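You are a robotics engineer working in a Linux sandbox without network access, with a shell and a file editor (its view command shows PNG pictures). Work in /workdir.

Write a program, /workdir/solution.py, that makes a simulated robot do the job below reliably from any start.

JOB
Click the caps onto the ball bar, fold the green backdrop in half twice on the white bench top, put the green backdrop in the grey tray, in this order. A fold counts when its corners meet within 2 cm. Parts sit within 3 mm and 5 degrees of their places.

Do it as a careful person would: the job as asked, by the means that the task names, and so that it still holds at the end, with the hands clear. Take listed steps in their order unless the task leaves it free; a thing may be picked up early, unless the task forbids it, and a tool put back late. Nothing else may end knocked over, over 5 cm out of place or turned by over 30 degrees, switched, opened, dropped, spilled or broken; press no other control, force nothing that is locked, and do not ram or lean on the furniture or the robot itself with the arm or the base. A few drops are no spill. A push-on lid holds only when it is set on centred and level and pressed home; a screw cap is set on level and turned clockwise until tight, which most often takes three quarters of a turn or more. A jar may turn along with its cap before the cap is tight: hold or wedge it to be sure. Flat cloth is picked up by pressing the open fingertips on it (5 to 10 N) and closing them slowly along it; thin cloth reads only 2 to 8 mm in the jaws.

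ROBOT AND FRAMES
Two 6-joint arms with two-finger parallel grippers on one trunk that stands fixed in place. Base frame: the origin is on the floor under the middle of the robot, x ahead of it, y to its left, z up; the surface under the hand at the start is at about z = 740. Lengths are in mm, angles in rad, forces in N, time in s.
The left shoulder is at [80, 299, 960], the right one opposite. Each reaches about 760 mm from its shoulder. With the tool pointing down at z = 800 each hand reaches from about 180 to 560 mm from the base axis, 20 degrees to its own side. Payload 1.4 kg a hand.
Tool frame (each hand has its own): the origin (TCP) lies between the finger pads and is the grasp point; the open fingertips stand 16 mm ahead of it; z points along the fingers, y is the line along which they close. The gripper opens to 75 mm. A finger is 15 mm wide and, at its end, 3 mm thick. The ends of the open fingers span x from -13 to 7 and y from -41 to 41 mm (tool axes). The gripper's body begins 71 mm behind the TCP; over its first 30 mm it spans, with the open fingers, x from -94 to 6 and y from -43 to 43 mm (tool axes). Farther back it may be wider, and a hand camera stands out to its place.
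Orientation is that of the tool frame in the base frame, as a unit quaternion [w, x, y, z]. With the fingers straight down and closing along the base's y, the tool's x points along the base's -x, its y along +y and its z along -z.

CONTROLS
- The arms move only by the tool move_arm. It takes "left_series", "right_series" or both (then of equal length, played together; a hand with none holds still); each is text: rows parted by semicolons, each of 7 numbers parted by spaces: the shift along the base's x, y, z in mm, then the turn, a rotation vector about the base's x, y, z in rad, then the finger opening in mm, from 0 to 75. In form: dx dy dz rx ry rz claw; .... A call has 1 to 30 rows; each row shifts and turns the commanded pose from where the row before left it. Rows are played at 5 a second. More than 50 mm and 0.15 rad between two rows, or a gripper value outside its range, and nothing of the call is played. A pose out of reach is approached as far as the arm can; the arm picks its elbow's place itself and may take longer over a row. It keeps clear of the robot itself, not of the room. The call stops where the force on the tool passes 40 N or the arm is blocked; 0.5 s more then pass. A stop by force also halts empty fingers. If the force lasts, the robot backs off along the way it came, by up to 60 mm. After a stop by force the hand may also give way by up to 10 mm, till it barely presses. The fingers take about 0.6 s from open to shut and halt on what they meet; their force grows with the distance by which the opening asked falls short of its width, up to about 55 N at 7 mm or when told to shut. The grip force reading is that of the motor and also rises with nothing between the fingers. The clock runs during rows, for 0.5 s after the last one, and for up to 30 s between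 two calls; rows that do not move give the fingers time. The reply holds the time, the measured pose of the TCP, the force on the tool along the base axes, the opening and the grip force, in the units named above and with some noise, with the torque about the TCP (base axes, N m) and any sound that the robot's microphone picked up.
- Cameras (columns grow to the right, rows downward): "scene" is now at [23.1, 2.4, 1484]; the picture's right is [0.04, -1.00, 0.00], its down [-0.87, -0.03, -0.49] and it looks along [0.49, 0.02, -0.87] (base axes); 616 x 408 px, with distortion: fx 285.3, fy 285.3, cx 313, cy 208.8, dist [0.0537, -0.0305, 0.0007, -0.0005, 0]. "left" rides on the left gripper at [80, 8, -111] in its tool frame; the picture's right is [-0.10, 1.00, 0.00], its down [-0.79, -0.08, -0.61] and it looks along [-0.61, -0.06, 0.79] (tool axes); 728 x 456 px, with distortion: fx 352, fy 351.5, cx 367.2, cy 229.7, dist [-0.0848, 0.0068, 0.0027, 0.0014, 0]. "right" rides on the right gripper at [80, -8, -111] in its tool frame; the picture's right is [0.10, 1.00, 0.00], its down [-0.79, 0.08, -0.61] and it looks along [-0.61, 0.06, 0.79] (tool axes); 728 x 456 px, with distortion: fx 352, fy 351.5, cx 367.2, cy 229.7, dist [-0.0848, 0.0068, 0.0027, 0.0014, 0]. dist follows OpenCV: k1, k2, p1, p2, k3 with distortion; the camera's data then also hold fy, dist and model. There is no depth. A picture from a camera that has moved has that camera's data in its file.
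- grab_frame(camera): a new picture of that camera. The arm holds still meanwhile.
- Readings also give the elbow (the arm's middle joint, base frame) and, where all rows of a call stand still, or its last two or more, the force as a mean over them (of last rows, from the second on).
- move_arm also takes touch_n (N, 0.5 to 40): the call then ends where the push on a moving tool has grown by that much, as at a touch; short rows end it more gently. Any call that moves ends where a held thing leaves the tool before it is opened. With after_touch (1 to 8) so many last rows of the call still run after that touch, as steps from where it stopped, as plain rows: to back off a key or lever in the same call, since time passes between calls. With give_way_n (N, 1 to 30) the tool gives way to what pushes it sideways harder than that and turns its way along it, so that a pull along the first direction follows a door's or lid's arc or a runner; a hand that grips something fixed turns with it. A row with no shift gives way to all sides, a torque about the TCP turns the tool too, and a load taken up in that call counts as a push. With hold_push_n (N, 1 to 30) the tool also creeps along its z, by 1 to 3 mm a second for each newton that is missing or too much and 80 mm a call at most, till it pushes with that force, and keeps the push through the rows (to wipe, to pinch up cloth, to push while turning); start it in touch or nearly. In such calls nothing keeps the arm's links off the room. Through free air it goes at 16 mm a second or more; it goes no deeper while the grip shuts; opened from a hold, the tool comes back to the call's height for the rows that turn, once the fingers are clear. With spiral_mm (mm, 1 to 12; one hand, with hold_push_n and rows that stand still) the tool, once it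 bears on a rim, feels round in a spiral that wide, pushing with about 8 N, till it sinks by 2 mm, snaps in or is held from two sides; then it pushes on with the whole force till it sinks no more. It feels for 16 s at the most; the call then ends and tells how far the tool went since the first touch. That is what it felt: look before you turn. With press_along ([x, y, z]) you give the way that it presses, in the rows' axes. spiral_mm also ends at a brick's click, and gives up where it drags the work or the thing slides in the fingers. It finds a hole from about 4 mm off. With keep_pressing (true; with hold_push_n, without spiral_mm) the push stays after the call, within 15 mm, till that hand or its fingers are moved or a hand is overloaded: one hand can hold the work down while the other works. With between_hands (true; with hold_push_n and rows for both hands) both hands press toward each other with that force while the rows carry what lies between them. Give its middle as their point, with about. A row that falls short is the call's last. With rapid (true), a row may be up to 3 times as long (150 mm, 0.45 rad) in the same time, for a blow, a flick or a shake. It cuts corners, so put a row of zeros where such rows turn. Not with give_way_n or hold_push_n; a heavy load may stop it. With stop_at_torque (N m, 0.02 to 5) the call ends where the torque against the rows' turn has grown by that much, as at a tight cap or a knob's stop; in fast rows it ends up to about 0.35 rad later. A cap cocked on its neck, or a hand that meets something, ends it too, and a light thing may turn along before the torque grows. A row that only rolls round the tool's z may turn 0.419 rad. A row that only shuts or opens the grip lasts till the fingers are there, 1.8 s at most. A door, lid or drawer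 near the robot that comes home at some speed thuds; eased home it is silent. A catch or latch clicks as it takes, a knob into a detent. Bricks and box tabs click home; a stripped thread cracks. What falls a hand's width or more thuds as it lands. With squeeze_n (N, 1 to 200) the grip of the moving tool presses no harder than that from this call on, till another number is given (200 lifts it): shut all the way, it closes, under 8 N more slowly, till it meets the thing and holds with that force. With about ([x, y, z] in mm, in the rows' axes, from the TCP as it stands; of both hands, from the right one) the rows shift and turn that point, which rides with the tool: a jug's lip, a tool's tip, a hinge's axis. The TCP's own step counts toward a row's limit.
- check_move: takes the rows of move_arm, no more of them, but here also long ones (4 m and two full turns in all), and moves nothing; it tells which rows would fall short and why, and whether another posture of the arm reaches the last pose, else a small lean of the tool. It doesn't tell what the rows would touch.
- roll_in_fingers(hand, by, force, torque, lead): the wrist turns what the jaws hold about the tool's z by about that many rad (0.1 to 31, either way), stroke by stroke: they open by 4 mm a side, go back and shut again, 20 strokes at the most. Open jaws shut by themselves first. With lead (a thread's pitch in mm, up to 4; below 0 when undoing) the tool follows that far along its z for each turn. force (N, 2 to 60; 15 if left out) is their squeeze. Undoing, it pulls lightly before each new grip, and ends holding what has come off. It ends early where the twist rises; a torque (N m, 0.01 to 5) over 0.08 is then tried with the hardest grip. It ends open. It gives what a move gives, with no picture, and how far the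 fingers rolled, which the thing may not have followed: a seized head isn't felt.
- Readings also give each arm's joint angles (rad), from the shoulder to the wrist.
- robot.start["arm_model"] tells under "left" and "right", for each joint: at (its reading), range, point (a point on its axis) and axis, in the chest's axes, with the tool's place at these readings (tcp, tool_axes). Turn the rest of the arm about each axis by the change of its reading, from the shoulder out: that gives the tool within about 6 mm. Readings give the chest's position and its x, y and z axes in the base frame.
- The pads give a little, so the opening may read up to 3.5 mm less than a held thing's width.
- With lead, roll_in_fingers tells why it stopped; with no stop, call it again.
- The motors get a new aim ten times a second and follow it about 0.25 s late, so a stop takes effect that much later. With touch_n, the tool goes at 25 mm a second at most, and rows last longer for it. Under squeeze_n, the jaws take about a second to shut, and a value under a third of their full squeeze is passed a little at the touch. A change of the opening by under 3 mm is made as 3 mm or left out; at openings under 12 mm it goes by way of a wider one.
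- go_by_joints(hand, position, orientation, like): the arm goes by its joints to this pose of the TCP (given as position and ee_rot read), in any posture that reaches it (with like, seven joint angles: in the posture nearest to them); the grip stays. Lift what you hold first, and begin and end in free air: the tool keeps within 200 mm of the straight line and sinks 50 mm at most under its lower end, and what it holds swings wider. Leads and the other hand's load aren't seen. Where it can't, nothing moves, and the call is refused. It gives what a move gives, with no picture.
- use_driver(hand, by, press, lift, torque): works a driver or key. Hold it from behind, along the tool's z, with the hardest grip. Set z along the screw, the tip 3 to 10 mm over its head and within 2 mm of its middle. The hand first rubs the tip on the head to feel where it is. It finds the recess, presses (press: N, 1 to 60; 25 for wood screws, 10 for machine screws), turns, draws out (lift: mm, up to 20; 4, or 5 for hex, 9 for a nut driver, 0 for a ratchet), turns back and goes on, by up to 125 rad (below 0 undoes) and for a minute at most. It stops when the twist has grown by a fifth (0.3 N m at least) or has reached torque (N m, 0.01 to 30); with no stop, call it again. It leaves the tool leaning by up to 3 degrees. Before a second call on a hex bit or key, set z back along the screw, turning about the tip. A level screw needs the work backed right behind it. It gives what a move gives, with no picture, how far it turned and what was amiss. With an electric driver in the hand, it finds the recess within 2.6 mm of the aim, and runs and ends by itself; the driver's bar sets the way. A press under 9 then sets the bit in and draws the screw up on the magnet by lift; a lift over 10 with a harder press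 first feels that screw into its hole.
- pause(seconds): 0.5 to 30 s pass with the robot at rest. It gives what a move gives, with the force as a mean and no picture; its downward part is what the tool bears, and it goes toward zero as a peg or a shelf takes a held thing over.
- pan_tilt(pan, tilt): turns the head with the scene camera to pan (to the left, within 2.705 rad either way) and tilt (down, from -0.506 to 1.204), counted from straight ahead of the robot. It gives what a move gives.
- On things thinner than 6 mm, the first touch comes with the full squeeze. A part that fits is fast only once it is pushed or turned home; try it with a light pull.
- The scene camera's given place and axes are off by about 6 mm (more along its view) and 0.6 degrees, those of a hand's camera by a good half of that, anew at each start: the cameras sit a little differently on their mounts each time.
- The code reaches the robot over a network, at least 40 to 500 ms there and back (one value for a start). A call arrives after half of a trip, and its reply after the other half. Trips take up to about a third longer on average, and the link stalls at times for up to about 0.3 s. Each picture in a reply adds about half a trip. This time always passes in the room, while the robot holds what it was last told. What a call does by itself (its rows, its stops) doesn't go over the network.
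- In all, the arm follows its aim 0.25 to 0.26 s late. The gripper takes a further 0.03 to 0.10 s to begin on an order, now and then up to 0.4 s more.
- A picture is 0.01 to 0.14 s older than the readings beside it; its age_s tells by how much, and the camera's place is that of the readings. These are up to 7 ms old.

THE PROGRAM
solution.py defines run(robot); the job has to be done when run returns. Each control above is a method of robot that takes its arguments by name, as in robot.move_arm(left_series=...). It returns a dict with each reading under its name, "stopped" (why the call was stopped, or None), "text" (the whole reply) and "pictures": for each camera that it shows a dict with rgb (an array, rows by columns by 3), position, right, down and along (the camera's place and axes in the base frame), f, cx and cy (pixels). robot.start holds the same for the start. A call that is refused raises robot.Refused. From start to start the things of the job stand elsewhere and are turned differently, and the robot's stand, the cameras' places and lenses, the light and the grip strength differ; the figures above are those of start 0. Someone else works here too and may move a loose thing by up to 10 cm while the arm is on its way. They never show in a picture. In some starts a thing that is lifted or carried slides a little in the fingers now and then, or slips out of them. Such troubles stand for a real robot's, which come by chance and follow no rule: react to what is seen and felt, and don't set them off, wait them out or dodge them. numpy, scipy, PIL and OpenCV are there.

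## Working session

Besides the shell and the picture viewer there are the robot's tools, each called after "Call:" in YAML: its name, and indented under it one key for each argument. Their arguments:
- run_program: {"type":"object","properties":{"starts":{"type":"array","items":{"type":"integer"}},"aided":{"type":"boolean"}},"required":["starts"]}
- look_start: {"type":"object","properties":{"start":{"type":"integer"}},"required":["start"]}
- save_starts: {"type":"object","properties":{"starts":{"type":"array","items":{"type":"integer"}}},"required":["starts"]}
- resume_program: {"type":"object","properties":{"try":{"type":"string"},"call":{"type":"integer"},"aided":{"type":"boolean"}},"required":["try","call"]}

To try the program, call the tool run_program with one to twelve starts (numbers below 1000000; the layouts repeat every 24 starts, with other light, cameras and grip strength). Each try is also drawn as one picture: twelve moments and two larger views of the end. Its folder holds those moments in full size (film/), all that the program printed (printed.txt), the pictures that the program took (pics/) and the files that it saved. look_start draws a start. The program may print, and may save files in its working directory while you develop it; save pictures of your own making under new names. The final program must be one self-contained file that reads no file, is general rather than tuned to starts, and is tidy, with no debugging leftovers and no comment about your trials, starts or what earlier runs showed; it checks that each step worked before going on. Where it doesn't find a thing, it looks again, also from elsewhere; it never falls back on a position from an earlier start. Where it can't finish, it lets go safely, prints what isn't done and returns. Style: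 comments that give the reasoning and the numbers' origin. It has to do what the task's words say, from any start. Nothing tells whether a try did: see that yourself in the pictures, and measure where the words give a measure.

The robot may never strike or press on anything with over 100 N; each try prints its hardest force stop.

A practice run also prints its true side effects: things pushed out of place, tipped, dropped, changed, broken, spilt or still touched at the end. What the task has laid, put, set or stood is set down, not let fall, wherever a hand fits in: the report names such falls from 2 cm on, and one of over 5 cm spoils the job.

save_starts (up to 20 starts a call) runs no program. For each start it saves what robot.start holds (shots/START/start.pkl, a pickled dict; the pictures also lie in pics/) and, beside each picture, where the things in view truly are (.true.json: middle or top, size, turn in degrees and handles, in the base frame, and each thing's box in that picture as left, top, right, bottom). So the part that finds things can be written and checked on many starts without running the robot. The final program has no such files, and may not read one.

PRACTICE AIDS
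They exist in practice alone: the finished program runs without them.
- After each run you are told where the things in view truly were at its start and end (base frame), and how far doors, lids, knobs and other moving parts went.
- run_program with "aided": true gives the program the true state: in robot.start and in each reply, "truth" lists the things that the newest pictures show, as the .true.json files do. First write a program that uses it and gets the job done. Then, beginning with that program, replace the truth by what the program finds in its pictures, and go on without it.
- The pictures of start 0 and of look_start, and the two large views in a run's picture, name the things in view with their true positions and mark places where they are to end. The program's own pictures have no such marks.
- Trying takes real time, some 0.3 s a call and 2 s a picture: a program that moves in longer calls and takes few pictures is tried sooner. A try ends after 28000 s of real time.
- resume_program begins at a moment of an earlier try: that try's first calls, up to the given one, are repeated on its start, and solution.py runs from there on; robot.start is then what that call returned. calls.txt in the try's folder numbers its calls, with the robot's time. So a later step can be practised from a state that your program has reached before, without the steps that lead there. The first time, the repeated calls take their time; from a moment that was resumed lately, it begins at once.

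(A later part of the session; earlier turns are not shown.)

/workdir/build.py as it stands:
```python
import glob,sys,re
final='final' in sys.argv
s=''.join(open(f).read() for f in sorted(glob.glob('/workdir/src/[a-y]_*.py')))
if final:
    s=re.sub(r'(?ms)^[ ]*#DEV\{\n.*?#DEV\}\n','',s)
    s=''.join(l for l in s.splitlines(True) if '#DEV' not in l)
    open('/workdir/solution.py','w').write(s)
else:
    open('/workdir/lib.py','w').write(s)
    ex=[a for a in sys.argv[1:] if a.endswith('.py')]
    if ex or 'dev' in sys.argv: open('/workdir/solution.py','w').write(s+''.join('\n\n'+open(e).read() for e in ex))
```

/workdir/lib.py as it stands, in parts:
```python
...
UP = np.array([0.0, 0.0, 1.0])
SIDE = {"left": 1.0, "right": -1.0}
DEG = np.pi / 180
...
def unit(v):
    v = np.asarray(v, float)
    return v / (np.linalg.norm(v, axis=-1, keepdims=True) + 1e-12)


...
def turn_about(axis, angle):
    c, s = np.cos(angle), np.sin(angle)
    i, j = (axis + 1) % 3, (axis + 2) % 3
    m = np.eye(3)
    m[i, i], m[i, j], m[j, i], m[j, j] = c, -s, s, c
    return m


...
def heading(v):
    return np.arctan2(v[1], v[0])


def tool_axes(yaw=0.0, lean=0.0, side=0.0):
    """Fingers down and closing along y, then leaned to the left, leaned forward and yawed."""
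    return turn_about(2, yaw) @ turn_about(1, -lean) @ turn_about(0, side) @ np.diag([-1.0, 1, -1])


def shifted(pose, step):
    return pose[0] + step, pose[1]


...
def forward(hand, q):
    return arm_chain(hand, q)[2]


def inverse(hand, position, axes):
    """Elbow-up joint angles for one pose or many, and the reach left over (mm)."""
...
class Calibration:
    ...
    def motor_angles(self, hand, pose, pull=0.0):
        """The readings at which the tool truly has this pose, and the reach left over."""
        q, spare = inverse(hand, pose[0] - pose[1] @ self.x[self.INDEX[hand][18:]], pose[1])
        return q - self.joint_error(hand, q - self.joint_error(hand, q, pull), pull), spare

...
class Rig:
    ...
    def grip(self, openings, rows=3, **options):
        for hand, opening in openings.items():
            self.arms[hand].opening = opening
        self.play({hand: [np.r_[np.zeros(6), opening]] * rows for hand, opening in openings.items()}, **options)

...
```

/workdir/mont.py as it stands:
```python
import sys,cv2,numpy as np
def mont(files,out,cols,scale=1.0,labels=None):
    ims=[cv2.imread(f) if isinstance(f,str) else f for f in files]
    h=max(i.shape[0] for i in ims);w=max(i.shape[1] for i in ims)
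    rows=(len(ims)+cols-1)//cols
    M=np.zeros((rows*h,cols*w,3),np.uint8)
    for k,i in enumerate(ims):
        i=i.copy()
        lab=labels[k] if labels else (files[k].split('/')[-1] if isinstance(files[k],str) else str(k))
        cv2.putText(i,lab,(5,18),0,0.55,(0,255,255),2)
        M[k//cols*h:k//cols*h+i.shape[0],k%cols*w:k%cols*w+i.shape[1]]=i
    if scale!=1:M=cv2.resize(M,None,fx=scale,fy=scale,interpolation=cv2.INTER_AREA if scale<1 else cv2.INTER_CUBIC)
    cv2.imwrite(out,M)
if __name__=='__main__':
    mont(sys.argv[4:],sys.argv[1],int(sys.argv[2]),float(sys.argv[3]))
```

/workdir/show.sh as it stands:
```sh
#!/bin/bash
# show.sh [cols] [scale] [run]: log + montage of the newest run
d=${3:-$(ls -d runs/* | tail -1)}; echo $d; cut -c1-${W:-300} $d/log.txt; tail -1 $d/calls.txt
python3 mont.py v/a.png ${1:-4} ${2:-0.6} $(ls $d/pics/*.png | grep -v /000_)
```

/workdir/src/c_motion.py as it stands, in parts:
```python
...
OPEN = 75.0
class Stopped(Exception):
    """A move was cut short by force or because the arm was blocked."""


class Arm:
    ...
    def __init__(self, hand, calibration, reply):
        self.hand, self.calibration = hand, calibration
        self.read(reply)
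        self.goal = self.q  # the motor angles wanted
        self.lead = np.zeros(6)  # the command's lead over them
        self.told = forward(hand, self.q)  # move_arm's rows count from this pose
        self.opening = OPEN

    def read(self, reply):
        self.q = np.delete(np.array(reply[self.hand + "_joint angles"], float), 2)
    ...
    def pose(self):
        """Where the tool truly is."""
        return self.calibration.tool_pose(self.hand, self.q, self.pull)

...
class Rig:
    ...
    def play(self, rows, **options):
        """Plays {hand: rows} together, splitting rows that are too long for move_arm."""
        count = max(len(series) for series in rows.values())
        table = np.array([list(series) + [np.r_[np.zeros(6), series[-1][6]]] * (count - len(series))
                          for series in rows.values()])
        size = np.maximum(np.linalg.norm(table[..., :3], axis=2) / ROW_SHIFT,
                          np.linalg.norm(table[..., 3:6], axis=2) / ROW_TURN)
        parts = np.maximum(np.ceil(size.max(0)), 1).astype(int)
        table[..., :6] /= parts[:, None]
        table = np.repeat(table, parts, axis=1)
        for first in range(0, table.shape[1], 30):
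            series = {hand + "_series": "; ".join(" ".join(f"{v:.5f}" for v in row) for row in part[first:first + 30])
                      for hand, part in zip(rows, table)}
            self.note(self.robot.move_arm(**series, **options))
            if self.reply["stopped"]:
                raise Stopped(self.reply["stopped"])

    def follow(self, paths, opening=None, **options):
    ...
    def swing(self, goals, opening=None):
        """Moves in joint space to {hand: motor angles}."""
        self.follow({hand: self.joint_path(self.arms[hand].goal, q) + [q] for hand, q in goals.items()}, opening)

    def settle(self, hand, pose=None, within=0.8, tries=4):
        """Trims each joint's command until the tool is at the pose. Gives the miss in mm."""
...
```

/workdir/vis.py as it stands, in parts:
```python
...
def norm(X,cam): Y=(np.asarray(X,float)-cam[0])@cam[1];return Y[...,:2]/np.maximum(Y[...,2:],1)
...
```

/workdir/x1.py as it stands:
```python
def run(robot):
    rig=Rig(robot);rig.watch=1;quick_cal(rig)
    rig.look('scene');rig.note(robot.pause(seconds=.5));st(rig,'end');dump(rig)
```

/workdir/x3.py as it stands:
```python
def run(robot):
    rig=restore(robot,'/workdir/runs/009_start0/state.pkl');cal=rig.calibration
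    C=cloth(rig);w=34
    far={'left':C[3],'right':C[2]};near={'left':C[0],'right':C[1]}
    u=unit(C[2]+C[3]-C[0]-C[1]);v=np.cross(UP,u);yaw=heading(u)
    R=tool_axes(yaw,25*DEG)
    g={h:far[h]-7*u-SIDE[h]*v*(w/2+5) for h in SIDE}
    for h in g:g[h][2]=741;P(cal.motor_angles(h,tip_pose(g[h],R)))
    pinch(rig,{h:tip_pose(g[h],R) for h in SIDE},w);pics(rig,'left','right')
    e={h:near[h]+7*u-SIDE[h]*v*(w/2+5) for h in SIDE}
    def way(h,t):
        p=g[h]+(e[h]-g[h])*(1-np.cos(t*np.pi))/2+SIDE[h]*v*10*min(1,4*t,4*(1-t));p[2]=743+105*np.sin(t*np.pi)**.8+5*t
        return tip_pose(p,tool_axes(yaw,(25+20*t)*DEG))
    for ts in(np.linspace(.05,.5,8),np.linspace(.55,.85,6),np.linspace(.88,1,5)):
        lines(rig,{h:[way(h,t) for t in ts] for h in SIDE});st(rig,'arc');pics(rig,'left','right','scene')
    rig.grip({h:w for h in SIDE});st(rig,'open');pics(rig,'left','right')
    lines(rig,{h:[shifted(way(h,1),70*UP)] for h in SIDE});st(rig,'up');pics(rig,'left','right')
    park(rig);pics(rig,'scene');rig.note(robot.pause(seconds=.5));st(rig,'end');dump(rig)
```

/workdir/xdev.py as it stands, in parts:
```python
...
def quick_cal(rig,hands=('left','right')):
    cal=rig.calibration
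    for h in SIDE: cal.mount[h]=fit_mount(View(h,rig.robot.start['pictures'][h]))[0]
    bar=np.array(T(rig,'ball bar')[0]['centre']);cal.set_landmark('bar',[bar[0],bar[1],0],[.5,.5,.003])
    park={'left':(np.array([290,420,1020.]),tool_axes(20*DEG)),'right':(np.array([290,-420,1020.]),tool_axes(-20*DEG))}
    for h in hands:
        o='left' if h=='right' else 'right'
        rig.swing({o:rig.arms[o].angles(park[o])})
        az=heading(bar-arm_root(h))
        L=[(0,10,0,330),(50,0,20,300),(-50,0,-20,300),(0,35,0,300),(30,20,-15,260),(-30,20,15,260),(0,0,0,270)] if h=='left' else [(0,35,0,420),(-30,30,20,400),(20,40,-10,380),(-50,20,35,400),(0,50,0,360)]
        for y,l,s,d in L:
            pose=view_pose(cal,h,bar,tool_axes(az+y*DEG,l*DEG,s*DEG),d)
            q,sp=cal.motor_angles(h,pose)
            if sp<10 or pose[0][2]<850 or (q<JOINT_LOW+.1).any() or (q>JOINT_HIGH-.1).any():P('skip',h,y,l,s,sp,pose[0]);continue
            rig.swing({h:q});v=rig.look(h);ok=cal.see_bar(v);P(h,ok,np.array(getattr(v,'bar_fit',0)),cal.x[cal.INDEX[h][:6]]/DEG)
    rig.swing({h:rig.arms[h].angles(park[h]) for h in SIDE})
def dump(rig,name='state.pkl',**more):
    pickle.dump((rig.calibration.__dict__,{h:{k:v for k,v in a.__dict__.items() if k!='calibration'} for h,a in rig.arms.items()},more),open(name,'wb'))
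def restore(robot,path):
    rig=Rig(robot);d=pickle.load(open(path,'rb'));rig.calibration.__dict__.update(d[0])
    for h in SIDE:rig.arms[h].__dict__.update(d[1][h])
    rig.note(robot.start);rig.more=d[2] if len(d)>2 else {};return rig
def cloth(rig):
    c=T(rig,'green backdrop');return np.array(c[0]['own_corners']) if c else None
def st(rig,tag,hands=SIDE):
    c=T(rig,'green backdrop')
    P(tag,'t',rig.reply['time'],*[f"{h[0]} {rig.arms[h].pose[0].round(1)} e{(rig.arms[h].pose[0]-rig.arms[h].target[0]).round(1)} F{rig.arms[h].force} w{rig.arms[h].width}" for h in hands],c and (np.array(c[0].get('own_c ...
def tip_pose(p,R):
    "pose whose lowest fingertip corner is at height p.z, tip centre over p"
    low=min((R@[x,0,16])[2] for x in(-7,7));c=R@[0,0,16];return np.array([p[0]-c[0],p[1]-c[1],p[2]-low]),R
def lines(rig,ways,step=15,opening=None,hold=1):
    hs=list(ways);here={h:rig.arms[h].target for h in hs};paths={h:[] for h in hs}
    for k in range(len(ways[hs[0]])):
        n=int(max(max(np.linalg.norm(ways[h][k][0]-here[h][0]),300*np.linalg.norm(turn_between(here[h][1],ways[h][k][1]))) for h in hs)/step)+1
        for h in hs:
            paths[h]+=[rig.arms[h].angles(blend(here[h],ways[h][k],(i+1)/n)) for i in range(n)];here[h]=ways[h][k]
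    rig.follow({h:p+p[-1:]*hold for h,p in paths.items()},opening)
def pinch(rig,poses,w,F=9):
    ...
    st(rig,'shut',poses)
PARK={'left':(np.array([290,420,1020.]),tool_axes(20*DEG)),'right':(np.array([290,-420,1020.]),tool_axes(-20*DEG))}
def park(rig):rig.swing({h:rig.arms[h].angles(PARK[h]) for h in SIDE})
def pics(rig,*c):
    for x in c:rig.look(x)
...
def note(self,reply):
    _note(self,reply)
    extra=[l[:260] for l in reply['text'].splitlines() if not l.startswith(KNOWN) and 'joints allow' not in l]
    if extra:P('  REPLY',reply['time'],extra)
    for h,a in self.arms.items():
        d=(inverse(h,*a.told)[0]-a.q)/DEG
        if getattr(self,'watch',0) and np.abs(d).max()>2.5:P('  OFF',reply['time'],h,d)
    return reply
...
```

```bash
cd /workdir && cat > t12.py <<'E'
from lib import *
import pickle,re,collections
np.set_printoptions(precision=0,suppress=True,linewidth=170)
D=pickle.load(open('runs/013_start0/data.pkl','rb'))
cnt=collections.Counter();B=[];F=[]
def hand_pts():
    P=[[7,y,16] for y in(-40,40)]+[[x,y,z] for x in(6,-94) for y in(-60,60) for z in(-60,-100)]+[[87,9,-120],[-44,0,-130],[-44,0,-166]]
    return np.array(P,float)
H=hand_pts()
def boxd(X,lo,hi):
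    d=np.maximum(np.array(lo)-X,X-np.array(hi));return np.minimum(d.max(-1),0)+np.linalg.norm(np.maximum(d,0),axis=-1)
def cyld(X,c,r,z0,z1):
    rho=np.hypot(X[...,0]-c[0],X[...,1]-c[1])-r;t=np.maximum(z0-X[...,2],X[...,2]-z1)
    return np.minimum(np.maximum(rho,t),0)+np.hypot(np.maximum(rho,0),np.maximum(t,0))
rows=[]
for p,R,t in D:
    m=re.search(r'row (\d+): ([^;]*); short by ([\d.]+) mm and ([\d.]+)',t)
    k=(m.group(1),m.group(2)[:30]) if m else t[:30];cnt[k]+=1
    if m and m.group(1)!='5':continue
    e=np.array([100+(float(m.group(3)) if m else 0),p[1],p[2]]);X=e+H@R.T
    d1=boxd(X,[-500,-445,794],[165,445,893]);d2=cyld(X,(60,300),0,893,1000)
    q=inverse('left',e,R)[0]
    rows.append((bool(m and 'body' in m.group(2)),e,d1.min(),d1.argmin(),d2.min(),d2.argmin(),X[d1.argmin()],X[d2.argmin()],q/DEG))
print(cnt)
for r in sorted([r for r in rows if r[0]],key=lambda r:-min(r[2],r[4]-50))[::4]:print(r[1],'box %.0f #%d'%(r[2],r[3]),r[6],'base %.0f #%d'%(r[4],r[5]),r[7],r[8])
E
python3 t12.py
```

```text
Counter({('5', "the arm would meet the robot's"): 296, 'every row is in reach': 86, ('5', 'joint 4 at its end (1 is at th'): 19, ('5', 'joint 6 at its end (1 is at th'): 16, ('5', 'joint 3 at its end (1 is at th'): 3})
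[ 108.  -15. 1020.] box 110 #0 [  96.  -53. 1003.] base 263 #4 [  98.   50. 1073.] [ 85.   7.  88.  77. 110.  67.]
[ 119.  -43. 1020.] box 93 #1 [109. -17. 986.] base 262 #9 [ 159.   78. 1098.] [ 80.  -8. 107.  54. 105.  94.]
[132. -64. 950.] box 41 #0 [ 127. -104.  934.] base 286 #5 [  76.   15. 1015.] [ 92.  12. 104.  51. 135.  70.]
[239. 303. 830.] box 50 #10 [142. 311. 943.] base 83 #10 [142. 311. 943.] [ -1.  -4. 144.  35.  90.  -0.]
[271. 294. 880.] box 42 #10 [136. 324. 935.] base 80 #10 [136. 324. 935.] [ -1. -32. 153.  26.  85.  -8.]
[199. 335. 880.] box 23 #1 [188. 375. 865.] base 79 #10 [ 127.  341. 1010.] [-11.  -7. 136.  58.  91.  -8.]
[300. 369. 757.] box 22 #10 [156. 402. 772.] base 170 #12 [207. 385. 901.] [-30.  20. 171. -52.  62. -29.]
[305. 119. 757.] box 19 #10 [158. 133. 775.] base 219 #5 [229. 182. 821.] [ 49.  22. 155. -34. 123.  37.]
[252. 528. 757.] box 18 #10 [181. 401. 787.] base 190 #10 [181. 401. 787.] [-65.  28. 163. -56.  69.  28.]
[272. -72. 757.] box 17 #10 [182.  -2. 852.] base 328 #10 [182.  -2. 852.] [60. 45. 93. 29. 96. 26.]
[288. -76. 757.] box 17 #10 [182. -47. 857.] base 370 #10 [182. -47. 857.] [58. 49. 86. 37. 99. 47.]
[297.  84. 757.] box 17 #10 [182. 157. 815.] base 203 #10 [182. 157. 815.] [ 42.  21. 145. -16.  93.  16.]
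[314. 327. 780.] box 17 #10 [182. 364. 836.] base 148 #10 [182. 364. 836.] [-10.   4. 158. -12.  79. -19.]
[314.  62. 757.] box 16 #10 [181.  90. 817.] base 254 #10 [181.  90. 817.] [ 48.  26. 132.  -3. 109.  35.]
[301. 306. 757.] box 16 #10 [181. 345. 835.] base 142 #10 [181. 345. 835.] [ -3.  12. 154.  -7.  84. -16.]
[297. 228. 780.] box 16 #10 [181. 184. 862.] base 161 #5 [211. 275. 843.] [  7.   3. 162. -12.  87.  53.]
[319.  49. 757.] box 16 #7 [171.  47. 779.] base 246 #12 [195.  96. 866.] [ 57.  38. 154. -61. 103. -76.]
[246. 340. 880.] box 19 #10 [101. 351. 912.] base 66 #10 [101. 351. 912.] [-10. -54. 165.  26.  88. -16.]
[267. 210. 757.] box 15 #10 [180. 294. 844.] base 130 #10 [180. 294. 844.] [ 31.  10. 158.  -8.  95. -20.]
[ 290. -189.  780.] box 15 #10 [ 180. -101.  828.] base 424 #10 [ 180. -101.  828.] [ 68.  52.  79.  18. 108.  28.]
[ 319. -175.  757.] box 15 #10 [ 180. -149.  803.] base 459 #5 [ 263. -108.  834.] [ 67.  61.  66.  33. 121.  54.]
[316.  54. 780.] box 15 #10 [180.  78. 835.] base 259 #10 [180.  78. 835.] [ 50.  23. 131.   2. 111.  39.]
[319. 356. 780.] box 15 #10 [180. 401. 807.] base 179 #10 [180. 401. 807.] [-23.   7. 164. -28.  65. -29.]
[323. -47. 830.] box 15 #10 [180. -79. 853.] base 356 #5 [234. -10. 896.] [ 64.  37.  95.  38. 134.  76.]
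[304. 260. 757.] box 15 #10 [180. 232. 833.] base 150 #10 [180. 232. 833.] [ 12.  13. 152.  -5. 101.  27.]
[ 298. -160.  780.] box 15 #10 [180. -74. 806.] base 403 #10 [180. -74. 806.] [ 68.  45.  98.  -1. 114.  27.]
[310. 404. 757.] box 15 #10 [180. 406. 828.] base 173 #10 [180. 406. 828.] [-25.  15. 150.  -9.  81. -20.]
[ 317. -167.  780.] box 14 #10 [ 179. -159.  835.] base 454 #5 [ 258. -107.  861.] [ 66.  61.  60.  45. 120.  63.]
[ 308. -128.  757.] box 14 #10 [ 179. -142.  829.] base 425 #5 [250. -78. 845.] [ 63.  58.  69.  45. 114.  72.]
[289. 430. 780.] box 14 #5 [179. 429. 818.] base 151 #10 [181. 332. 808.] [-42.  11. 171. -48.  77.  25.]
[311.   5. 757.] box 13 #10 [178.   1. 824.] base 313 #5 [254.  60. 843.] [ 54.  35. 114.  16. 114.  57.]
[319.  60. 757.] box 13 #10 [177.  88. 790.] base 264 #10 [177.  88. 790.] [ 52.  26. 140. -18. 117.  36.]
[321. 126. 780.] box 12 #10 [177. 121. 817.] base 227 #5 [248. 179. 853.] [ 44.  16. 146. -10. 119.  42.]
[ 324. -115.  830.] box 12 #10 [ 177. -114.  851.] base 404 #5 [245. -59. 895.] [ 67.  43.  85.  33. 133.  63.]
[278.  55. 757.] box 11 #10 [176.  33. 863.] base 248 #5 [218. 117. 836.] [ 41.  24. 136.   3.  91.  77.]
[198. 389. 880.] box 11 #1 [176. 423. 864.] base 78 #10 [110. 360. 996.] [-31. -12. 138.  51.  90.  -7.]
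[309. 489. 757.] box 10 #10 [172. 439. 787.] base 208 #10 [172. 439. 787.] [-42.  21. 156. -38.  78. -14.]
[251. -49. 757.] box 9 #10 [174.  12. 869.] base 310 #10 [174.  12. 869.] [59. 46. 93. 37. 92. 26.]
[184. 317. 950.] box 41 #0 [176. 278. 933.] base 58 #10 [  66.  346. 1035.] [-10. -43. 138.  67.  84. -18.]
[182. 530. 757.] box 8 #6 [173. 424. 825.] base 174 #7 [176. 426. 865.] [ -52.   22.  137.   27.   92. -117.]
[178. 331. 780.] box 11 #4 [176. 391. 840.] base 58 #10 [105. 336. 909.] [-11.   7. 153.  27.  91.  -8.]
[304. 457. 757.] box 7 #10 [171. 448. 822.] base 198 #10 [171. 448. 822.] [-28.  17. 155. -24.  90. -33.]
[308.   7. 757.] box 6 #7 [162.   7. 788.] base 273 #12 [191.  61. 870.] [ 61.  38. 148. -54. 103. -70.]
[250. 329. 880.] box 4 #2 [169. 303. 877.] base 79 #3 [139. 300. 904.] [ 15. -66. 173.  27. 105. -53.]
[210. 263. 780.] box 3 #4 [168. 288. 850.] base 116 #5 [175. 287. 889.] [  1.  11. 147.  32.  91.  59.]
[193. 168. 880.] box 2 #0 [167. 138. 863.] base 78 #10 [109. 239. 980.] [ 44. -16. 141.  44.  92.   9.]
[ 252. -106.  780.] box 1 #7 [ 166. -177.  880.] base 394 #10 [284. -23. 899.] [ 68.  57.  67.  56.  90. -38.]
[199. 261. 880.] box 1 #0 [166. 268. 852.] base 59 #3 [112. 272. 957.] [ 41. -40. 156.  50. 100. -52.]
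[206. 330. 830.] box 0 #0 [165. 317. 821.] base 102 #2 [161. 308. 899.] [  2.  -2. 145.  47.  89. -60.]
[170. 414. 830.] box 0 #2 [165. 354. 890.] base 117 #3 [164. 354. 930.] [-38.  -8. 148.  38.  89. -35.]
[196. -14. 780.] box -0 #5 [165.  39. 879.] base 282 #5 [165.  39. 879.] [ 61.  31. 114.  35.  93.  80.]
[296. -74. 830.] box -1 #10 [164. -19. 870.] base 337 #10 [164. -19. 870.] [ 64.  28. 109.  13. 116.  38.]
[ 191. -128.  830.] box -1 #10 [ 81. -49. 892.] base 350 #10 [ 81. -49. 892.] [ 72.  27. 112.  11.  99.  51.]
[197. -50. 830.] box -2 #4 [163.  16. 871.] base 291 #5 [155.  25. 909.] [ 64.  19. 120.  25.  94.  82.]
[173.  60. 880.] box -3 #4 [135. 135. 890.] base 157 #5 [114. 152. 919.] [ 69. -28. 159.  10. 110.  72.]
[194. -39. 830.] box -3 #2 [161. -89. 890.] base 296 #10 [112.   8. 944.] [65. 32. 98. 47. 92. 41.]
[ 196. -125.  830.] box -4 #4 [161. -62. 875.] base 367 #9 [247. -16. 919.] [68. 34. 97. 37. 93. 90.]
[199. 316. 830.] box -5 #2 [157. 270. 888.] base 89 #10 [110. 373. 934.] [ -3. -21. 156.  36.  85. -31.]
[221. 178. 780.] box -6 #5 [159. 227. 866.] base 126 #5 [159. 227. 866.] [ 26.  -0. 158.  10.  91.  67.]
[201. 422. 780.] box -6 #3 [159. 371. 876.] base 123 #3 [159. 371. 876.] [-39.   1. 155.  17.  80. -54.]
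[208. 415. 757.] box -6 #3 [159. 357. 845.] base 123 #3 [159. 357. 845.] [-28.   6. 161.   2.  88. -54.]
[202. 336. 830.] box -7 #2 [158. 281. 877.] base 80 #10 [ 93. 373. 923.] [ -6. -30. 162.  31.  90. -28.]
[219.  88. 830.] box -8 #2 [155.  96. 885.] base 198 #10 [218. 181. 946.] [ 59.  12. 127.  36.  92. -30.]
[223. 289. 830.] box -8 #2 [157. 272. 881.] base 95 #3 [151. 273. 921.] [ 18. -16. 155.  34.  92. -50.]
[250. -60. 830.] box -9 #3 [156.  -7. 875.] base 279 #10 [225.  75. 885.] [ 71.  19. 129.  -7. 103. -29.]
[239. 296. 757.] box -9 #3 [156. 283. 838.] base 112 #3 [156. 283. 838.] [ 17.   3. 167.  -5.  94. -55.]
[219.  83. 830.] box -10 #2 [155.  62. 882.] base 158 #10 [157. 175. 928.] [ 57.   8. 132.  28.  95.   0.]
[184. 476. 830.] box -11 #2 [154. 414. 880.] base 135 #3 [135. 412. 915.] [-64. -11. 151.  25.  66. -57.]
[193. 227. 757.] box -12 #10 [120. 264. 881.] base 71 #10 [120. 264. 881.] [ 27.  14. 151.  18.  90.   6.]
[205. -93. 830.] box -12 #2 [ 152. -136.  881.] base 335 #10 [ 86. -34. 897.] [ 74.  30. 103.  30. 111.  48.]
[286.  13. 757.] box -13 #7 [152. -10. 819.] base 274 #10 [274. 141. 832.] [ 63.  30. 145. -34. 102. -53.]
[294.  38. 780.] box -14 #7 [151.  41. 824.] base 253 #3 [219. 114. 826.] [ 60.  22. 147. -24. 101. -77.]
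[174. 439. 757.] box -17 #10 [ 89. 412. 876.] base 117 #10 [ 89. 412. 876.] [-46.  15. 148.  16.  90. -22.]
[178. 397. 880.] box -27 #0 [138. 397. 864.] base 75 #7 [135. 294. 979.] [ -23.  -29.  149.   59.   90. -103.]
```

```bash
cd /workdir
python3 - <<'E'
p='/workdir/src/c_motion.py';s=open(p).read()
s=s.replace('''    """A move was cut short by force or because the arm was blocked."""''','''    """A move was cut short by force, or fell short of its pose."""''')
s=s.replace('''        self.opening = OPEN

    def read''','''        self.adrift = False  # True while `told` is only a guess
        self.opening = OPEN

    def read''')
s=s.replace('''            if self.reply["stopped"]:
                raise Stopped(self.reply["stopped"])
''','''            if self.reply["stopped"] or "out of reach" in self.reply["text"]:
                # The robot has changed the commanded pose to about where the arm got to.
                for arm in (self.arms[hand] for hand in rows):
                    arm.goal, arm.told, arm.adrift = arm.q, forward(arm.hand, arm.q + arm.lead), True
                raise Stopped(self.reply["stopped"] or "a pose was out of reach")

    def anchor(self, hand):
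        """Makes the commanded pose known again; go_by_joints is the one absolute command."""
        arm = self.arms[hand]
        if arm.adrift:
            position, axes = forward(hand, arm.q)
            try:
                reply = self.robot.go_by_joints(
                    hand=hand, position=position.tolist(), like=np.insert(arm.q, 2, 0).tolist(),
                    orientation=np.roll(Rotation.from_matrix(axes).as_quat(), 1).tolist())
            except self.robot.Refused:
                return
            arm.goal, arm.lead, arm.told, arm.adrift = arm.q, np.zeros(6), (position, axes), bool(reply["stopped"])
            self.note(reply)
''')
s=s.replace('''        """Moves in joint space to {hand: motor angles}."""
''','''        """Moves in joint space to {hand: motor angles}."""
        for hand in goals:
            self.anchor(hand)
''')
open(p,'w').write(s)
p='/workdir/xdev.py';s=open(p).read()
s=s.replace("(0,35,0,300),(30,20,-15,260),(-30,20,15,260),(0,0,0,270)]","(0,22,0,290),(30,20,-15,260),(-30,20,15,260),(60,15,25,270),(-60,15,-25,270),(0,0,0,250)]")
s=s.replace("PARK={'left':(np.array([290,420,1020.]),tool_axes(20*DEG)),'right':(np.array([290,-420,1020.]),tool_axes(-20*DEG))}","PARK={'left':(np.array([330,440,1000.]),tool_axes(25*DEG,15*DEG)),'right':(np.array([330,-440,1000.]),tool_axes(-25*DEG,15*DEG))}")
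s=s.replace("    park={'left':(np.array([290,420,1020.]),tool_axes(20*DEG)),'right':(np.array([290,-420,1020.]),tool_axes(-20*DEG))}\n","    park=PARK\n")
open(p,'w').write(s)
E
python3 build.py xdev.py x1.py
```

```text
(no output)
```

Call:
run_program:
  starts: [0]
  aided: true

```text
start 0: the program ran to its end; ended at 41 s after 25 calls; force stops 0; side effects: none; picture: runs/014_start0/film.png
truly, at the start (base frame, mm): sphere cap middle [653.0, 451.0, 759.0], turned -31.0 degrees; sphere cap middle [361.0, 394.0, 759.0], turned 169.0 degrees; sphere cap middle [281.0, 362.0, 759.0], turned -144.0 degrees; sphere cap middle [476.0, 379.0, 759.0], turned 149.0 degrees; green backdrop middle [440.0, 44.0, 741.0], its own corners [[278.0, 225.0, 741.0], [296.0, -154.0, 741.0], [604.0, -137.0, 741.0], [582.0, 241.0, 742.0]], 98% lying open; white bench top top [498.0, -295.0, 740.0], turned -90.0 degrees; tray top [412.0, -342.0, 744.0], turned -90.0 degrees; ball bar middle [383.0, 290.0, 771.0], turned -90.0 degrees; grey tray middle [412.0, -342.0, 752.0], turned -90.0 degrees
truly, at the end (base frame, mm): sphere cap middle [653.0, 451.0, 759.0], turned -31.0 degrees; sphere cap middle [361.0, 394.0, 759.0], turned 169.0 degrees; sphere cap middle [281.0, 362.0, 759.0], turned -144.0 degrees; sphere cap middle [476.0, 379.0, 759.0], turned 149.0 degrees; green backdrop middle [440.0, 44.0, 741.0], its own corners [[278.0, 225.0, 741.0], [296.0, -154.0, 741.0], [604.0, -137.0, 741.0], [582.0, 241.0, 742.0]], 98% lying open; white bench top top [498.0, -295.0, 740.0], turned -90.0 degrees; tray top [412.0, -342.0, 744.0], turned -90.0 degrees; hexagon post middle [351.0, -546.0, 776.0], turned -90.0 degrees; hexagon post middle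 [409.0, -546.0, 776.0], turned -90.0 degrees; hexagon post middle [351.0, -604.0, 776.0], turned -90.0 degrees; hexagon post middle [467.0, -546.0, 776.0], turned -90.0 degrees; grey tray middle [412.0, -342.0, 752.0], turned -90.0 degrees; hexagon post middle [409.0, -604.0, 776.0], turned -90.0 degrees; ball bar middle [383.0, 290.0, 771.0], turned -90.0 degrees; post holder middle [438.0, -575.0, 747.0], turned -90.0 degrees; hexagon post middle [467.0, -604.0, 776.0], turned -90.0 degrees
```

```bash
cd /workdir && W=400 ./show.sh
```

```text
runs/014_start0
left True [  0.92   0.56 189.  ] [-1.06  0.4   1.17  0.02 -0.85  0.25]
skip left 50 0 20 45.4503468065289 [406.03 239.51 936.2 ]
skip left -50 0 -20 35.195381768030586 [422.03 349.15 930.22]
left True [  0.83   3.29 175.  ] [-0.79  0.91  0.35  0.65 -0.68  0.47]
left True [  0.97   4.57 203.  ] [-0.69  1.44 -0.63  1.49 -0.58  0.51]
left True [  0.63   0.94 164.  ] [-0.66  1.57 -0.83  1.66 -0.52  0.55]
skip left 60 15 25 56.26948764317126 [404.92 221.95 897.28]
skip left -60 15 -25 45.727641173178256 [421.42 361.39 891.36]
left True [  0.89   3.82 184.  ] [-0.64  1.14 -1.05  1.66 -0.48  0.56]
right True [  0.95   0.42 107.  ] [-0.14 -0.44  0.46  0.8   1.23 -0.12]
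right True [  0.95   0.28 114.  ] [ 0.12 -0.43  0.42  0.85  1.62  0.11]
right True [  0.94   0.28 121.  ] [ 0.08 -0.31  0.29  0.91  1.6   0.09]
right True [  0.94   0.15 107.  ] [ 0.14 -0.38  0.4   0.83  1.69  0.17]
right True [  0.92   0.43 117.  ] [ 0.23 -0.43  0.58  0.6   1.82  0.29]
end t 40.8 l [ 333.   442.8 1006.2] e[1.9 3.1 6.6] F[ 1.1  0.1 -0.2] w75.1 r [ 328.2 -442.6  997. ] e[-2.7 -3.6 -2.4] F[ 0.6  0.8 -4.1] w75.1 ([[278, 225, 741], [296, -154, 741], [604, -137, 741], [582, 241, 742]], 752.0, 0.98)
25 40.8 s pause
```

```bash
cd /workdir && sed -i 's/009_start0/014_start0/; s/(25+20\*t)\*DEG/(25-30*t*t)*DEG/' x3.py && python3 build.py xdev.py x3.py
```

```text
(no output)
```

Call:
resume_program:
  try: "014_start0"
  call: 25
  aided: true

```text
start 0: the program ran to its end; ended at 85 s after 37 calls; force stops 0; side effects: none; picture: runs/015_start0/film.png
truly, at the start (base frame, mm): sphere cap middle [653.0, 451.0, 759.0], turned -31.0 degrees; sphere cap middle [361.0, 394.0, 759.0], turned 169.0 degrees; sphere cap middle [281.0, 362.0, 759.0], turned -144.0 degrees; sphere cap middle [476.0, 379.0, 759.0], turned 149.0 degrees; green backdrop middle [440.0, 44.0, 741.0], its own corners [[278.0, 225.0, 741.0], [296.0, -154.0, 741.0], [604.0, -137.0, 741.0], [582.0, 241.0, 742.0]], 98% lying open; white bench top top [498.0, -295.0, 740.0], turned -90.0 degrees; tray top [412.0, -342.0, 744.0], turned -90.0 degrees; ball bar middle [383.0, 290.0, 771.0], turned -90.0 degrees; grey tray middle [412.0, -342.0, 752.0], turned -90.0 degrees
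truly, at the end (base frame, mm): sphere cap middle [653.0, 451.0, 759.0], turned -31.0 degrees; sphere cap middle [361.0, 394.0, 759.0], turned 169.0 degrees; sphere cap middle [281.0, 362.0, 759.0], turned -144.0 degrees; sphere cap middle [476.0, 379.0, 759.0], turned 149.0 degrees; green backdrop middle [329.0, 41.0, 743.0], its own corners [[274.0, 227.0, 741.0], [304.0, -159.0, 741.0], [312.0, -140.0, 744.0], [302.0, 223.0, 744.0]], 46% lying open; white bench top top [498.0, -295.0, 740.0], turned -90.0 degrees; tray top [412.0, -342.0, 744.0], turned -90.0 degrees; hexagon post middle [351.0, -546.0, 776.0], turned -90.0 degrees; hexagon post middle [409.0, -546.0, 776.0], turned -90.0 degrees; hexagon post middle [351.0, -604.0, 776.0], turned -90.0 degrees; hexagon post middle [467.0, -546.0, 776.0], turned -90.0 degrees; grey tray middle [412.0, -342.0, 752.0], turned -90.0 degrees; hexagon post middle [409.0, -604.0, 776.0], turned -90.0 degrees; ball bar middle [383.0, 290.0, 771.0], turned -90.0 degrees; post holder middle [438.0, -575.0, 747.0], turned -90.0 degrees; hexagon post middle [467.0, -604.0, 776.0], turned -90.0 degrees
```

```bash
cd /workdir && ./show.sh
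```

```text
runs/015_start0
(array([0.18, 0.92, 1.39, 0.39, 1.67, 0.2 ]), np.float64(79.87738678168847))
(array([0.35, 1.15, 0.96, 0.6 , 1.66, 0.27]), np.float64(33.76552959918672))
press t 57.3 l [567.  219.1 757.5] e[-2.4 -0.8 -1.7] F[ 4.2 -0.8 13.1] w34.3 r [ 589.  -114.9  758.5] e[-0.6  2.4 -0.9] F[ 4.7  2.2 12.7] w33.7 ([[278, 225, 741], [296, -154, 741], [603, -138, 740], [581, 241, 741]], 752.0, 0.98)
shut t 65.1 l [567.4 208.7 757.6] e[ -1.9 -11.2  -1.6] F[-0.4 -0.4 11.3] w2.0 r [ 588.3 -107.6  758.4] e[-1.3  9.7 -1. ] F[ 2.   1.2 12.3] w2.0 ([[281, 226, 741], [302, -161, 741], [602, -113, 740], [582, 220, 741]], 754.0, 0.96)
arc t 69.5 l [425.9 203.1 865.7] e[ -0.5 -19.3  -1.4] F[ 6.9 -4.6 -1.4] w2.0 r [ 441.6 -114.2  863.4] e[-3.5 21.2 -3.9] F[ 7.2  5.5 -1. ] w2.0 ([[273, 227, 741], [304, -159, 741], [452, -113, 833], [438, 209, 837]], 865.0, 0.52)
arc t 73.0 l [302.4 196.  820.1] e[  1.8 -15.5   0.2] F[-0.3 -1.7  2.3] w2.0 r [ 318.9 -119.4  819.7] e[ 1.  18.6 -0.4] F[0.4 1.5 2.8] w2.0 ([[273, 227, 741], [304, -159, 741], [324, -119, 788], [309, 205, 791]], 823.0, 0.38)
arc t 75.3 l [290.2 193.5 766. ] e[ 2.8 -9.3  0.8] F[-4.7 -2.2  1.9] w2.0 r [ 305.8 -118.8  765.2] e[ 3.1 12.4  0.1] F[-4.7  0.2  2.2] w2.0 ([[274, 227, 741], [304, -159, 741], [309, -125, 743], [296, 208, 744]], 771.0, 0.45)
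open t 77.5 l [291.2 195.9 765.5] e[ 3.9 -6.9  0.2] F[-3.6 -0.3  1.7] w34.0 r [ 306.1 -116.9  766.2] e[ 3.4 14.3  1.1] F[-2.   0.1  1.1] w34.0 ([[274, 227, 741], [304, -159, 741], [312, -139, 744], [302, 223, 744]], 760.0, 0.46)
up t 79.5 l [287.2 197.7 834.6] e[-0.7 -5.   0.7] F[-0.7 -0.5 -3.5] w34.0 r [ 301.6 -125.4  832.2] e[-1.3  5.7 -1.6] F[-1.8  0.8 -4. ] w34.0 ([[274, 227, 741], [304, -159, 741], [312, -140, 744], [302, 223, 744]], 760.0, 0.46)
end t 84.7 l [ 330.8  441.8 1000.7] e[-0.6  2.7  1.1] F[ 0.4 -0.8 -3.4] w34.0 r [ 329.7 -440.6  998.1] e[-1.2 -1.5 -1.3] F[ 0.8  0.5 -3.5] w34.0 ([[274, 227, 741], [304, -159, 741], [312, -140, 744], [302, 223, 744]], 760.0, 0.46)
62 84.7 s pause
```

View /workdir/v/a.png

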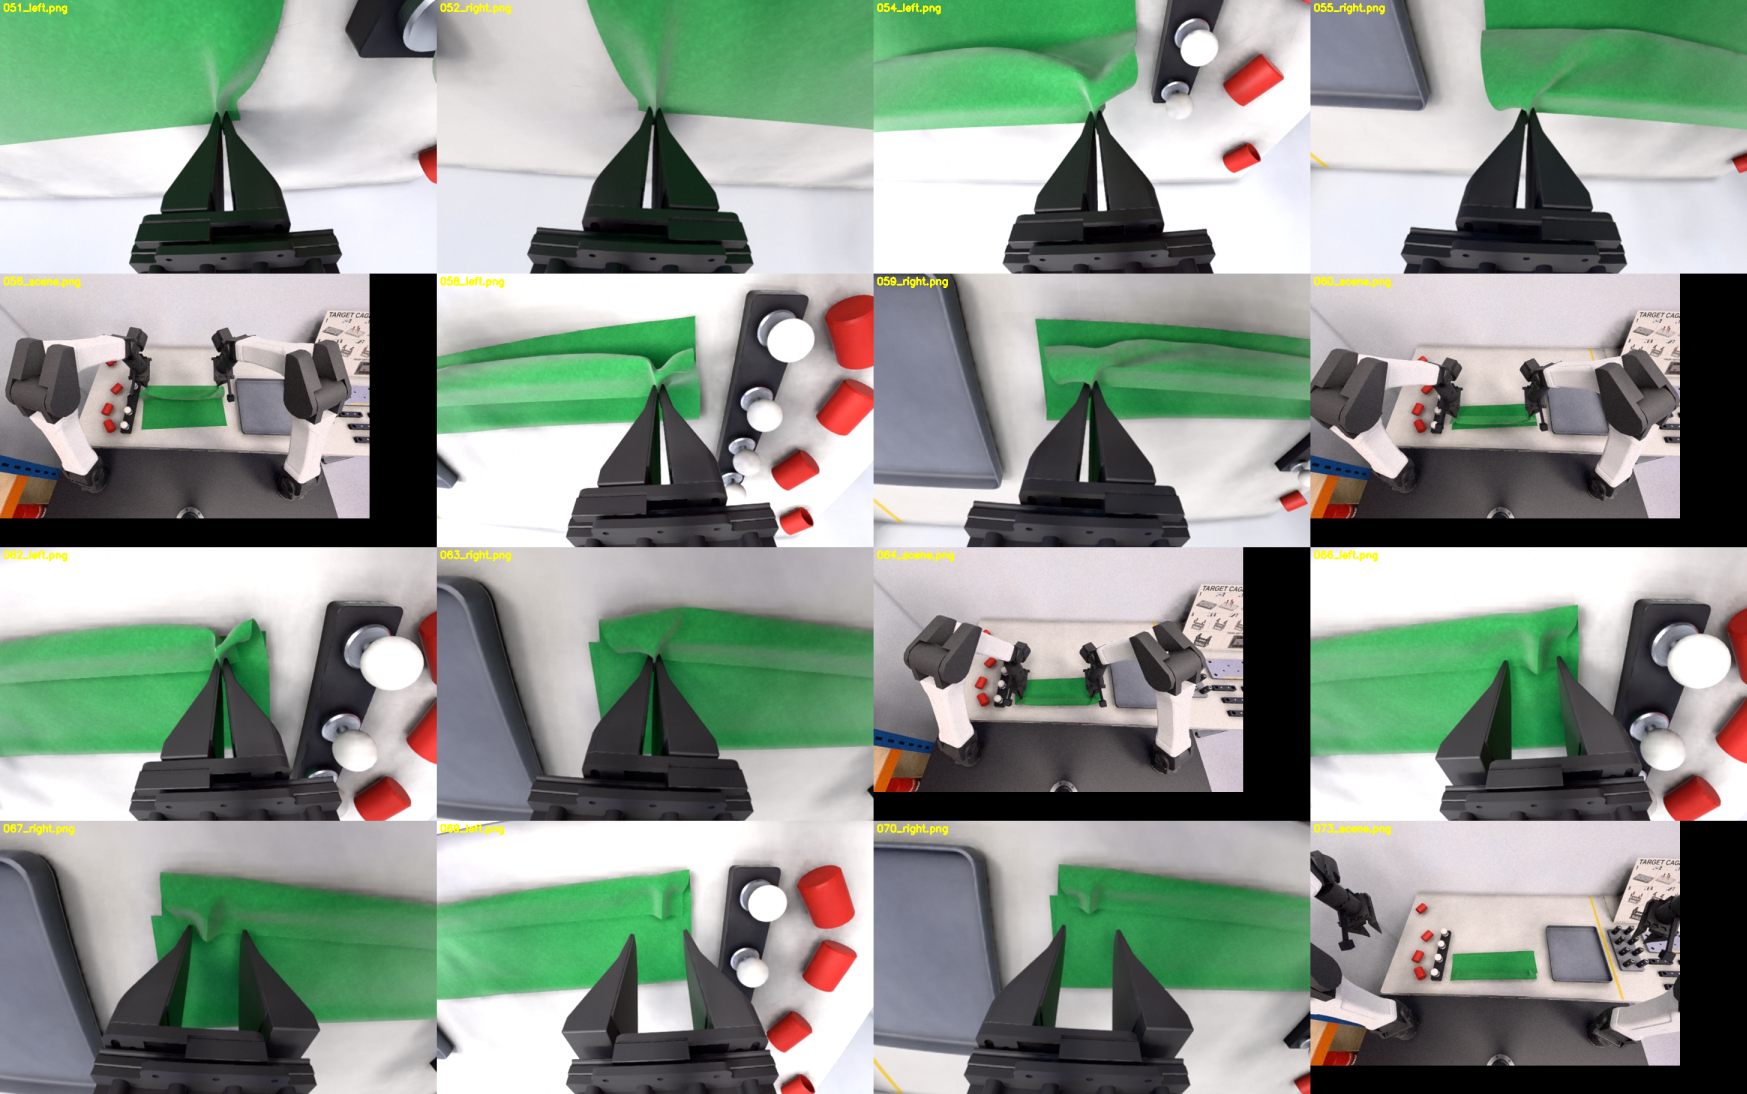

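```bash
cd /workdir
cat > x5.py <<'E'
def run(robot):
    rig=restore(robot,'/workdir/runs/014_start0/state.pkl');cal=rig.calibration
    C=cloth(rig);w=30;L=308
    near={'left':C[0],'right':C[1]}
    u=unit(C[2]+C[3]-C[0]-C[1]);v=np.cross(UP,u);yaw=heading(u)
    def R(h,lean,yaw=0):return turn_about(1,-lean*DEG)@tool_axes(yaw-SIDE[h]*np.pi/2)
    g={h:near[h]+(w/2+6)*u-SIDE[h]*v*12 for h in SIDE}
    for h in g:g[h][2]=741;P(cal.motor_angles(h,tip_pose(g[h],R(h,0,yaw))))
    pinch(rig,{h:tip_pose(g[h],R(h,0,yaw)) for h in SIDE},w);pics(rig,'left','right')
    span=np.linalg.norm(g['left']-g['right'])-6;y0=25;x0=300
    def at(x,z,lean):return {h:tip_pose(np.array([x,y0+SIDE[h]*span/2,741+z]),R(h,lean)) for h in SIDE}
    def go(*W,step=15):lines(rig,{h:[w[h] for w in W] for h in SIDE},step=step)
    lines(rig,{h:[shifted(rig.arms[h].target,30*UP)] for h in SIDE})
    go(at(320,150,5),at(320,L+10,25));st(rig,'hang');pics(rig,'left','right','scene')
    go(at(x0-15,L+5,25),at(x0+10,L-25,25),at(x0+L/2+5,L/2+5,10));st(rig,'laid');pics(rig,'left','right','scene')
    C=cloth(rig);e={'left':C[3],'right':C[2]}
    def fin(z,back):return {h:tip_pose(e[h]+[back+10,-SIDE[h]*12,z],R(h,0)) for h in SIDE}
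    go(fin(50,35));st(rig,'near');pics(rig,'left','right')
    go(fin(4,0),step=8);st(rig,'down');pics(rig,'left','right')
    rig.grip({h:w+6 for h in SIDE});st(rig,'open')
    lines(rig,{h:[shifted(rig.arms[h].target,90*UP)] for h in SIDE});st(rig,'up');pics(rig,'left','right')
    park(rig);pics(rig,'scene');rig.note(robot.pause(seconds=.5));st(rig,'end');dump(rig)
E
python3 build.py xdev.py x5.py
```

```text
(no output)
```

Call:
resume_program:
  try: "014_start0"
  call: 25
  aided: true

```text
start 0: the program crashed; ended at 72 s after 17 calls; force stops 0; side effects: none; picture: runs/016_start0/film.png
truly, at the start (base frame, mm): sphere cap middle [653.0, 451.0, 759.0], turned -31.0 degrees; sphere cap middle [361.0, 394.0, 759.0], turned 169.0 degrees; sphere cap middle [281.0, 362.0, 759.0], turned -144.0 degrees; sphere cap middle [476.0, 379.0, 759.0], turned 149.0 degrees; green backdrop middle [440.0, 44.0, 741.0], its own corners [[278.0, 225.0, 741.0], [296.0, -154.0, 741.0], [604.0, -137.0, 741.0], [582.0, 241.0, 742.0]], 98% lying open; white bench top top [498.0, -295.0, 740.0], turned -90.0 degrees; tray top [412.0, -342.0, 744.0], turned -90.0 degrees; ball bar middle [383.0, 290.0, 771.0], turned -90.0 degrees; grey tray middle [412.0, -342.0, 752.0], turned -90.0 degrees
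truly, at the end (base frame, mm): sphere cap middle [653.0, 451.0, 759.0], turned -31.0 degrees; sphere cap middle [361.0, 394.0, 759.0], turned 169.0 degrees; sphere cap middle [281.0, 362.0, 759.0], turned -144.0 degrees; sphere cap middle [476.0, 379.0, 759.0], turned 149.0 degrees; green backdrop middle [429.0, 41.0, 741.0], its own corners [[265.0, 222.0, 741.0], [291.0, -159.0, 741.0], [592.0, -143.0, 741.0], [571.0, 240.0, 742.0]], 99% lying open; tray top [412.0, -342.0, 744.0], turned -90.0 degrees; ball bar middle [383.0, 290.0, 771.0], turned -90.0 degrees; grey tray middle [412.0, -342.0, 752.0], turned -90.0 degrees
Traceback (most recent call last):
  File "solution.py", line 843, in run
    lines(rig,{h:[shifted(rig.arms[h].target,30*UP)] for h in SIDE})
    ~~~~~^^^^^^^^^^^^^^^^^^^^^^^^^^^^^^^^^^^^^^^^^^^^^^^^^^^^^^^^^^^
  File "solution.py", line 799, in lines
    rig.follow({h:p+p[-1:]*hold for h,p in paths.items()},opening)
    ~~~~~~~~~~^^^^^^^^^^^^^^^^^^^^^^^^^^^^^^^^^^^^^^^^^^^^^^^^^^^^
  File "solution.py", line 680, in follow
    self.play({hand: [self.arms[hand].step_to(q, self.arms[hand].opening if opening is None else opening)
    ~~~~~~~~~^^^^^^^^^^^^^^^^^^^^^^^^^^^^^^^^^^^^^^^^^^^^^^^^^^^^^^^^^^^^^^^^^^^^^^^^^^^^^^^^^^^^^^^^^^^^
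  File "solution.py", line 662, in play
    raise Stopped(self.reply["stopped"] or "a pose was out of reach")
<run_path>.Stopped: stopped in row 4 (right hand): the held thing left the tool; the commanded pose is now the measured one
```

```bash
cd /workdir && ./show.sh
```

```text
runs/016_start0
(array([ 0.51,  0.39,  2.35,  0.37,  1.58, -1.04]), np.float64(258.1562195777701))
(array([ 0.67,  0.55,  2.1 ,  0.48,  1.54, -0.96]), np.float64(208.87226695077243))
press t 57.9 l [291.4 215.6 752.6] e[-8.1  0.4 -4.9] F[0.8 0.4 9.8] w30.3 r [ 312.6 -141.7  758.3] e[-4.2 -0.1  0.7] F[ 1.5  1.2 15.2] w29.6 ([[278, 225, 741], [296, -154, 741], [604, -137, 741], [582, 241, 742]], 752.0, 0.98)
shut t 69.7 l [294.9 215.7 752.2] e[-4.7  0.5 -5.3] F[ 1.6 -0.4  9.5] w0.0 r [ 311.4 -142.2  758.2] e[-5.4 -0.6  0.6] F[ 0.1  1.1 15.9] w4.8 ([[266, 223, 741], [308, -155, 741], [591, -144, 741], [571, 240, 742]], 751.0, 0.98)
  REPLY 71.9 ['stopped in row 4 (right hand): the held thing left the tool; the commanded pose is now the measured one']
42 71.9 s move_arm
```

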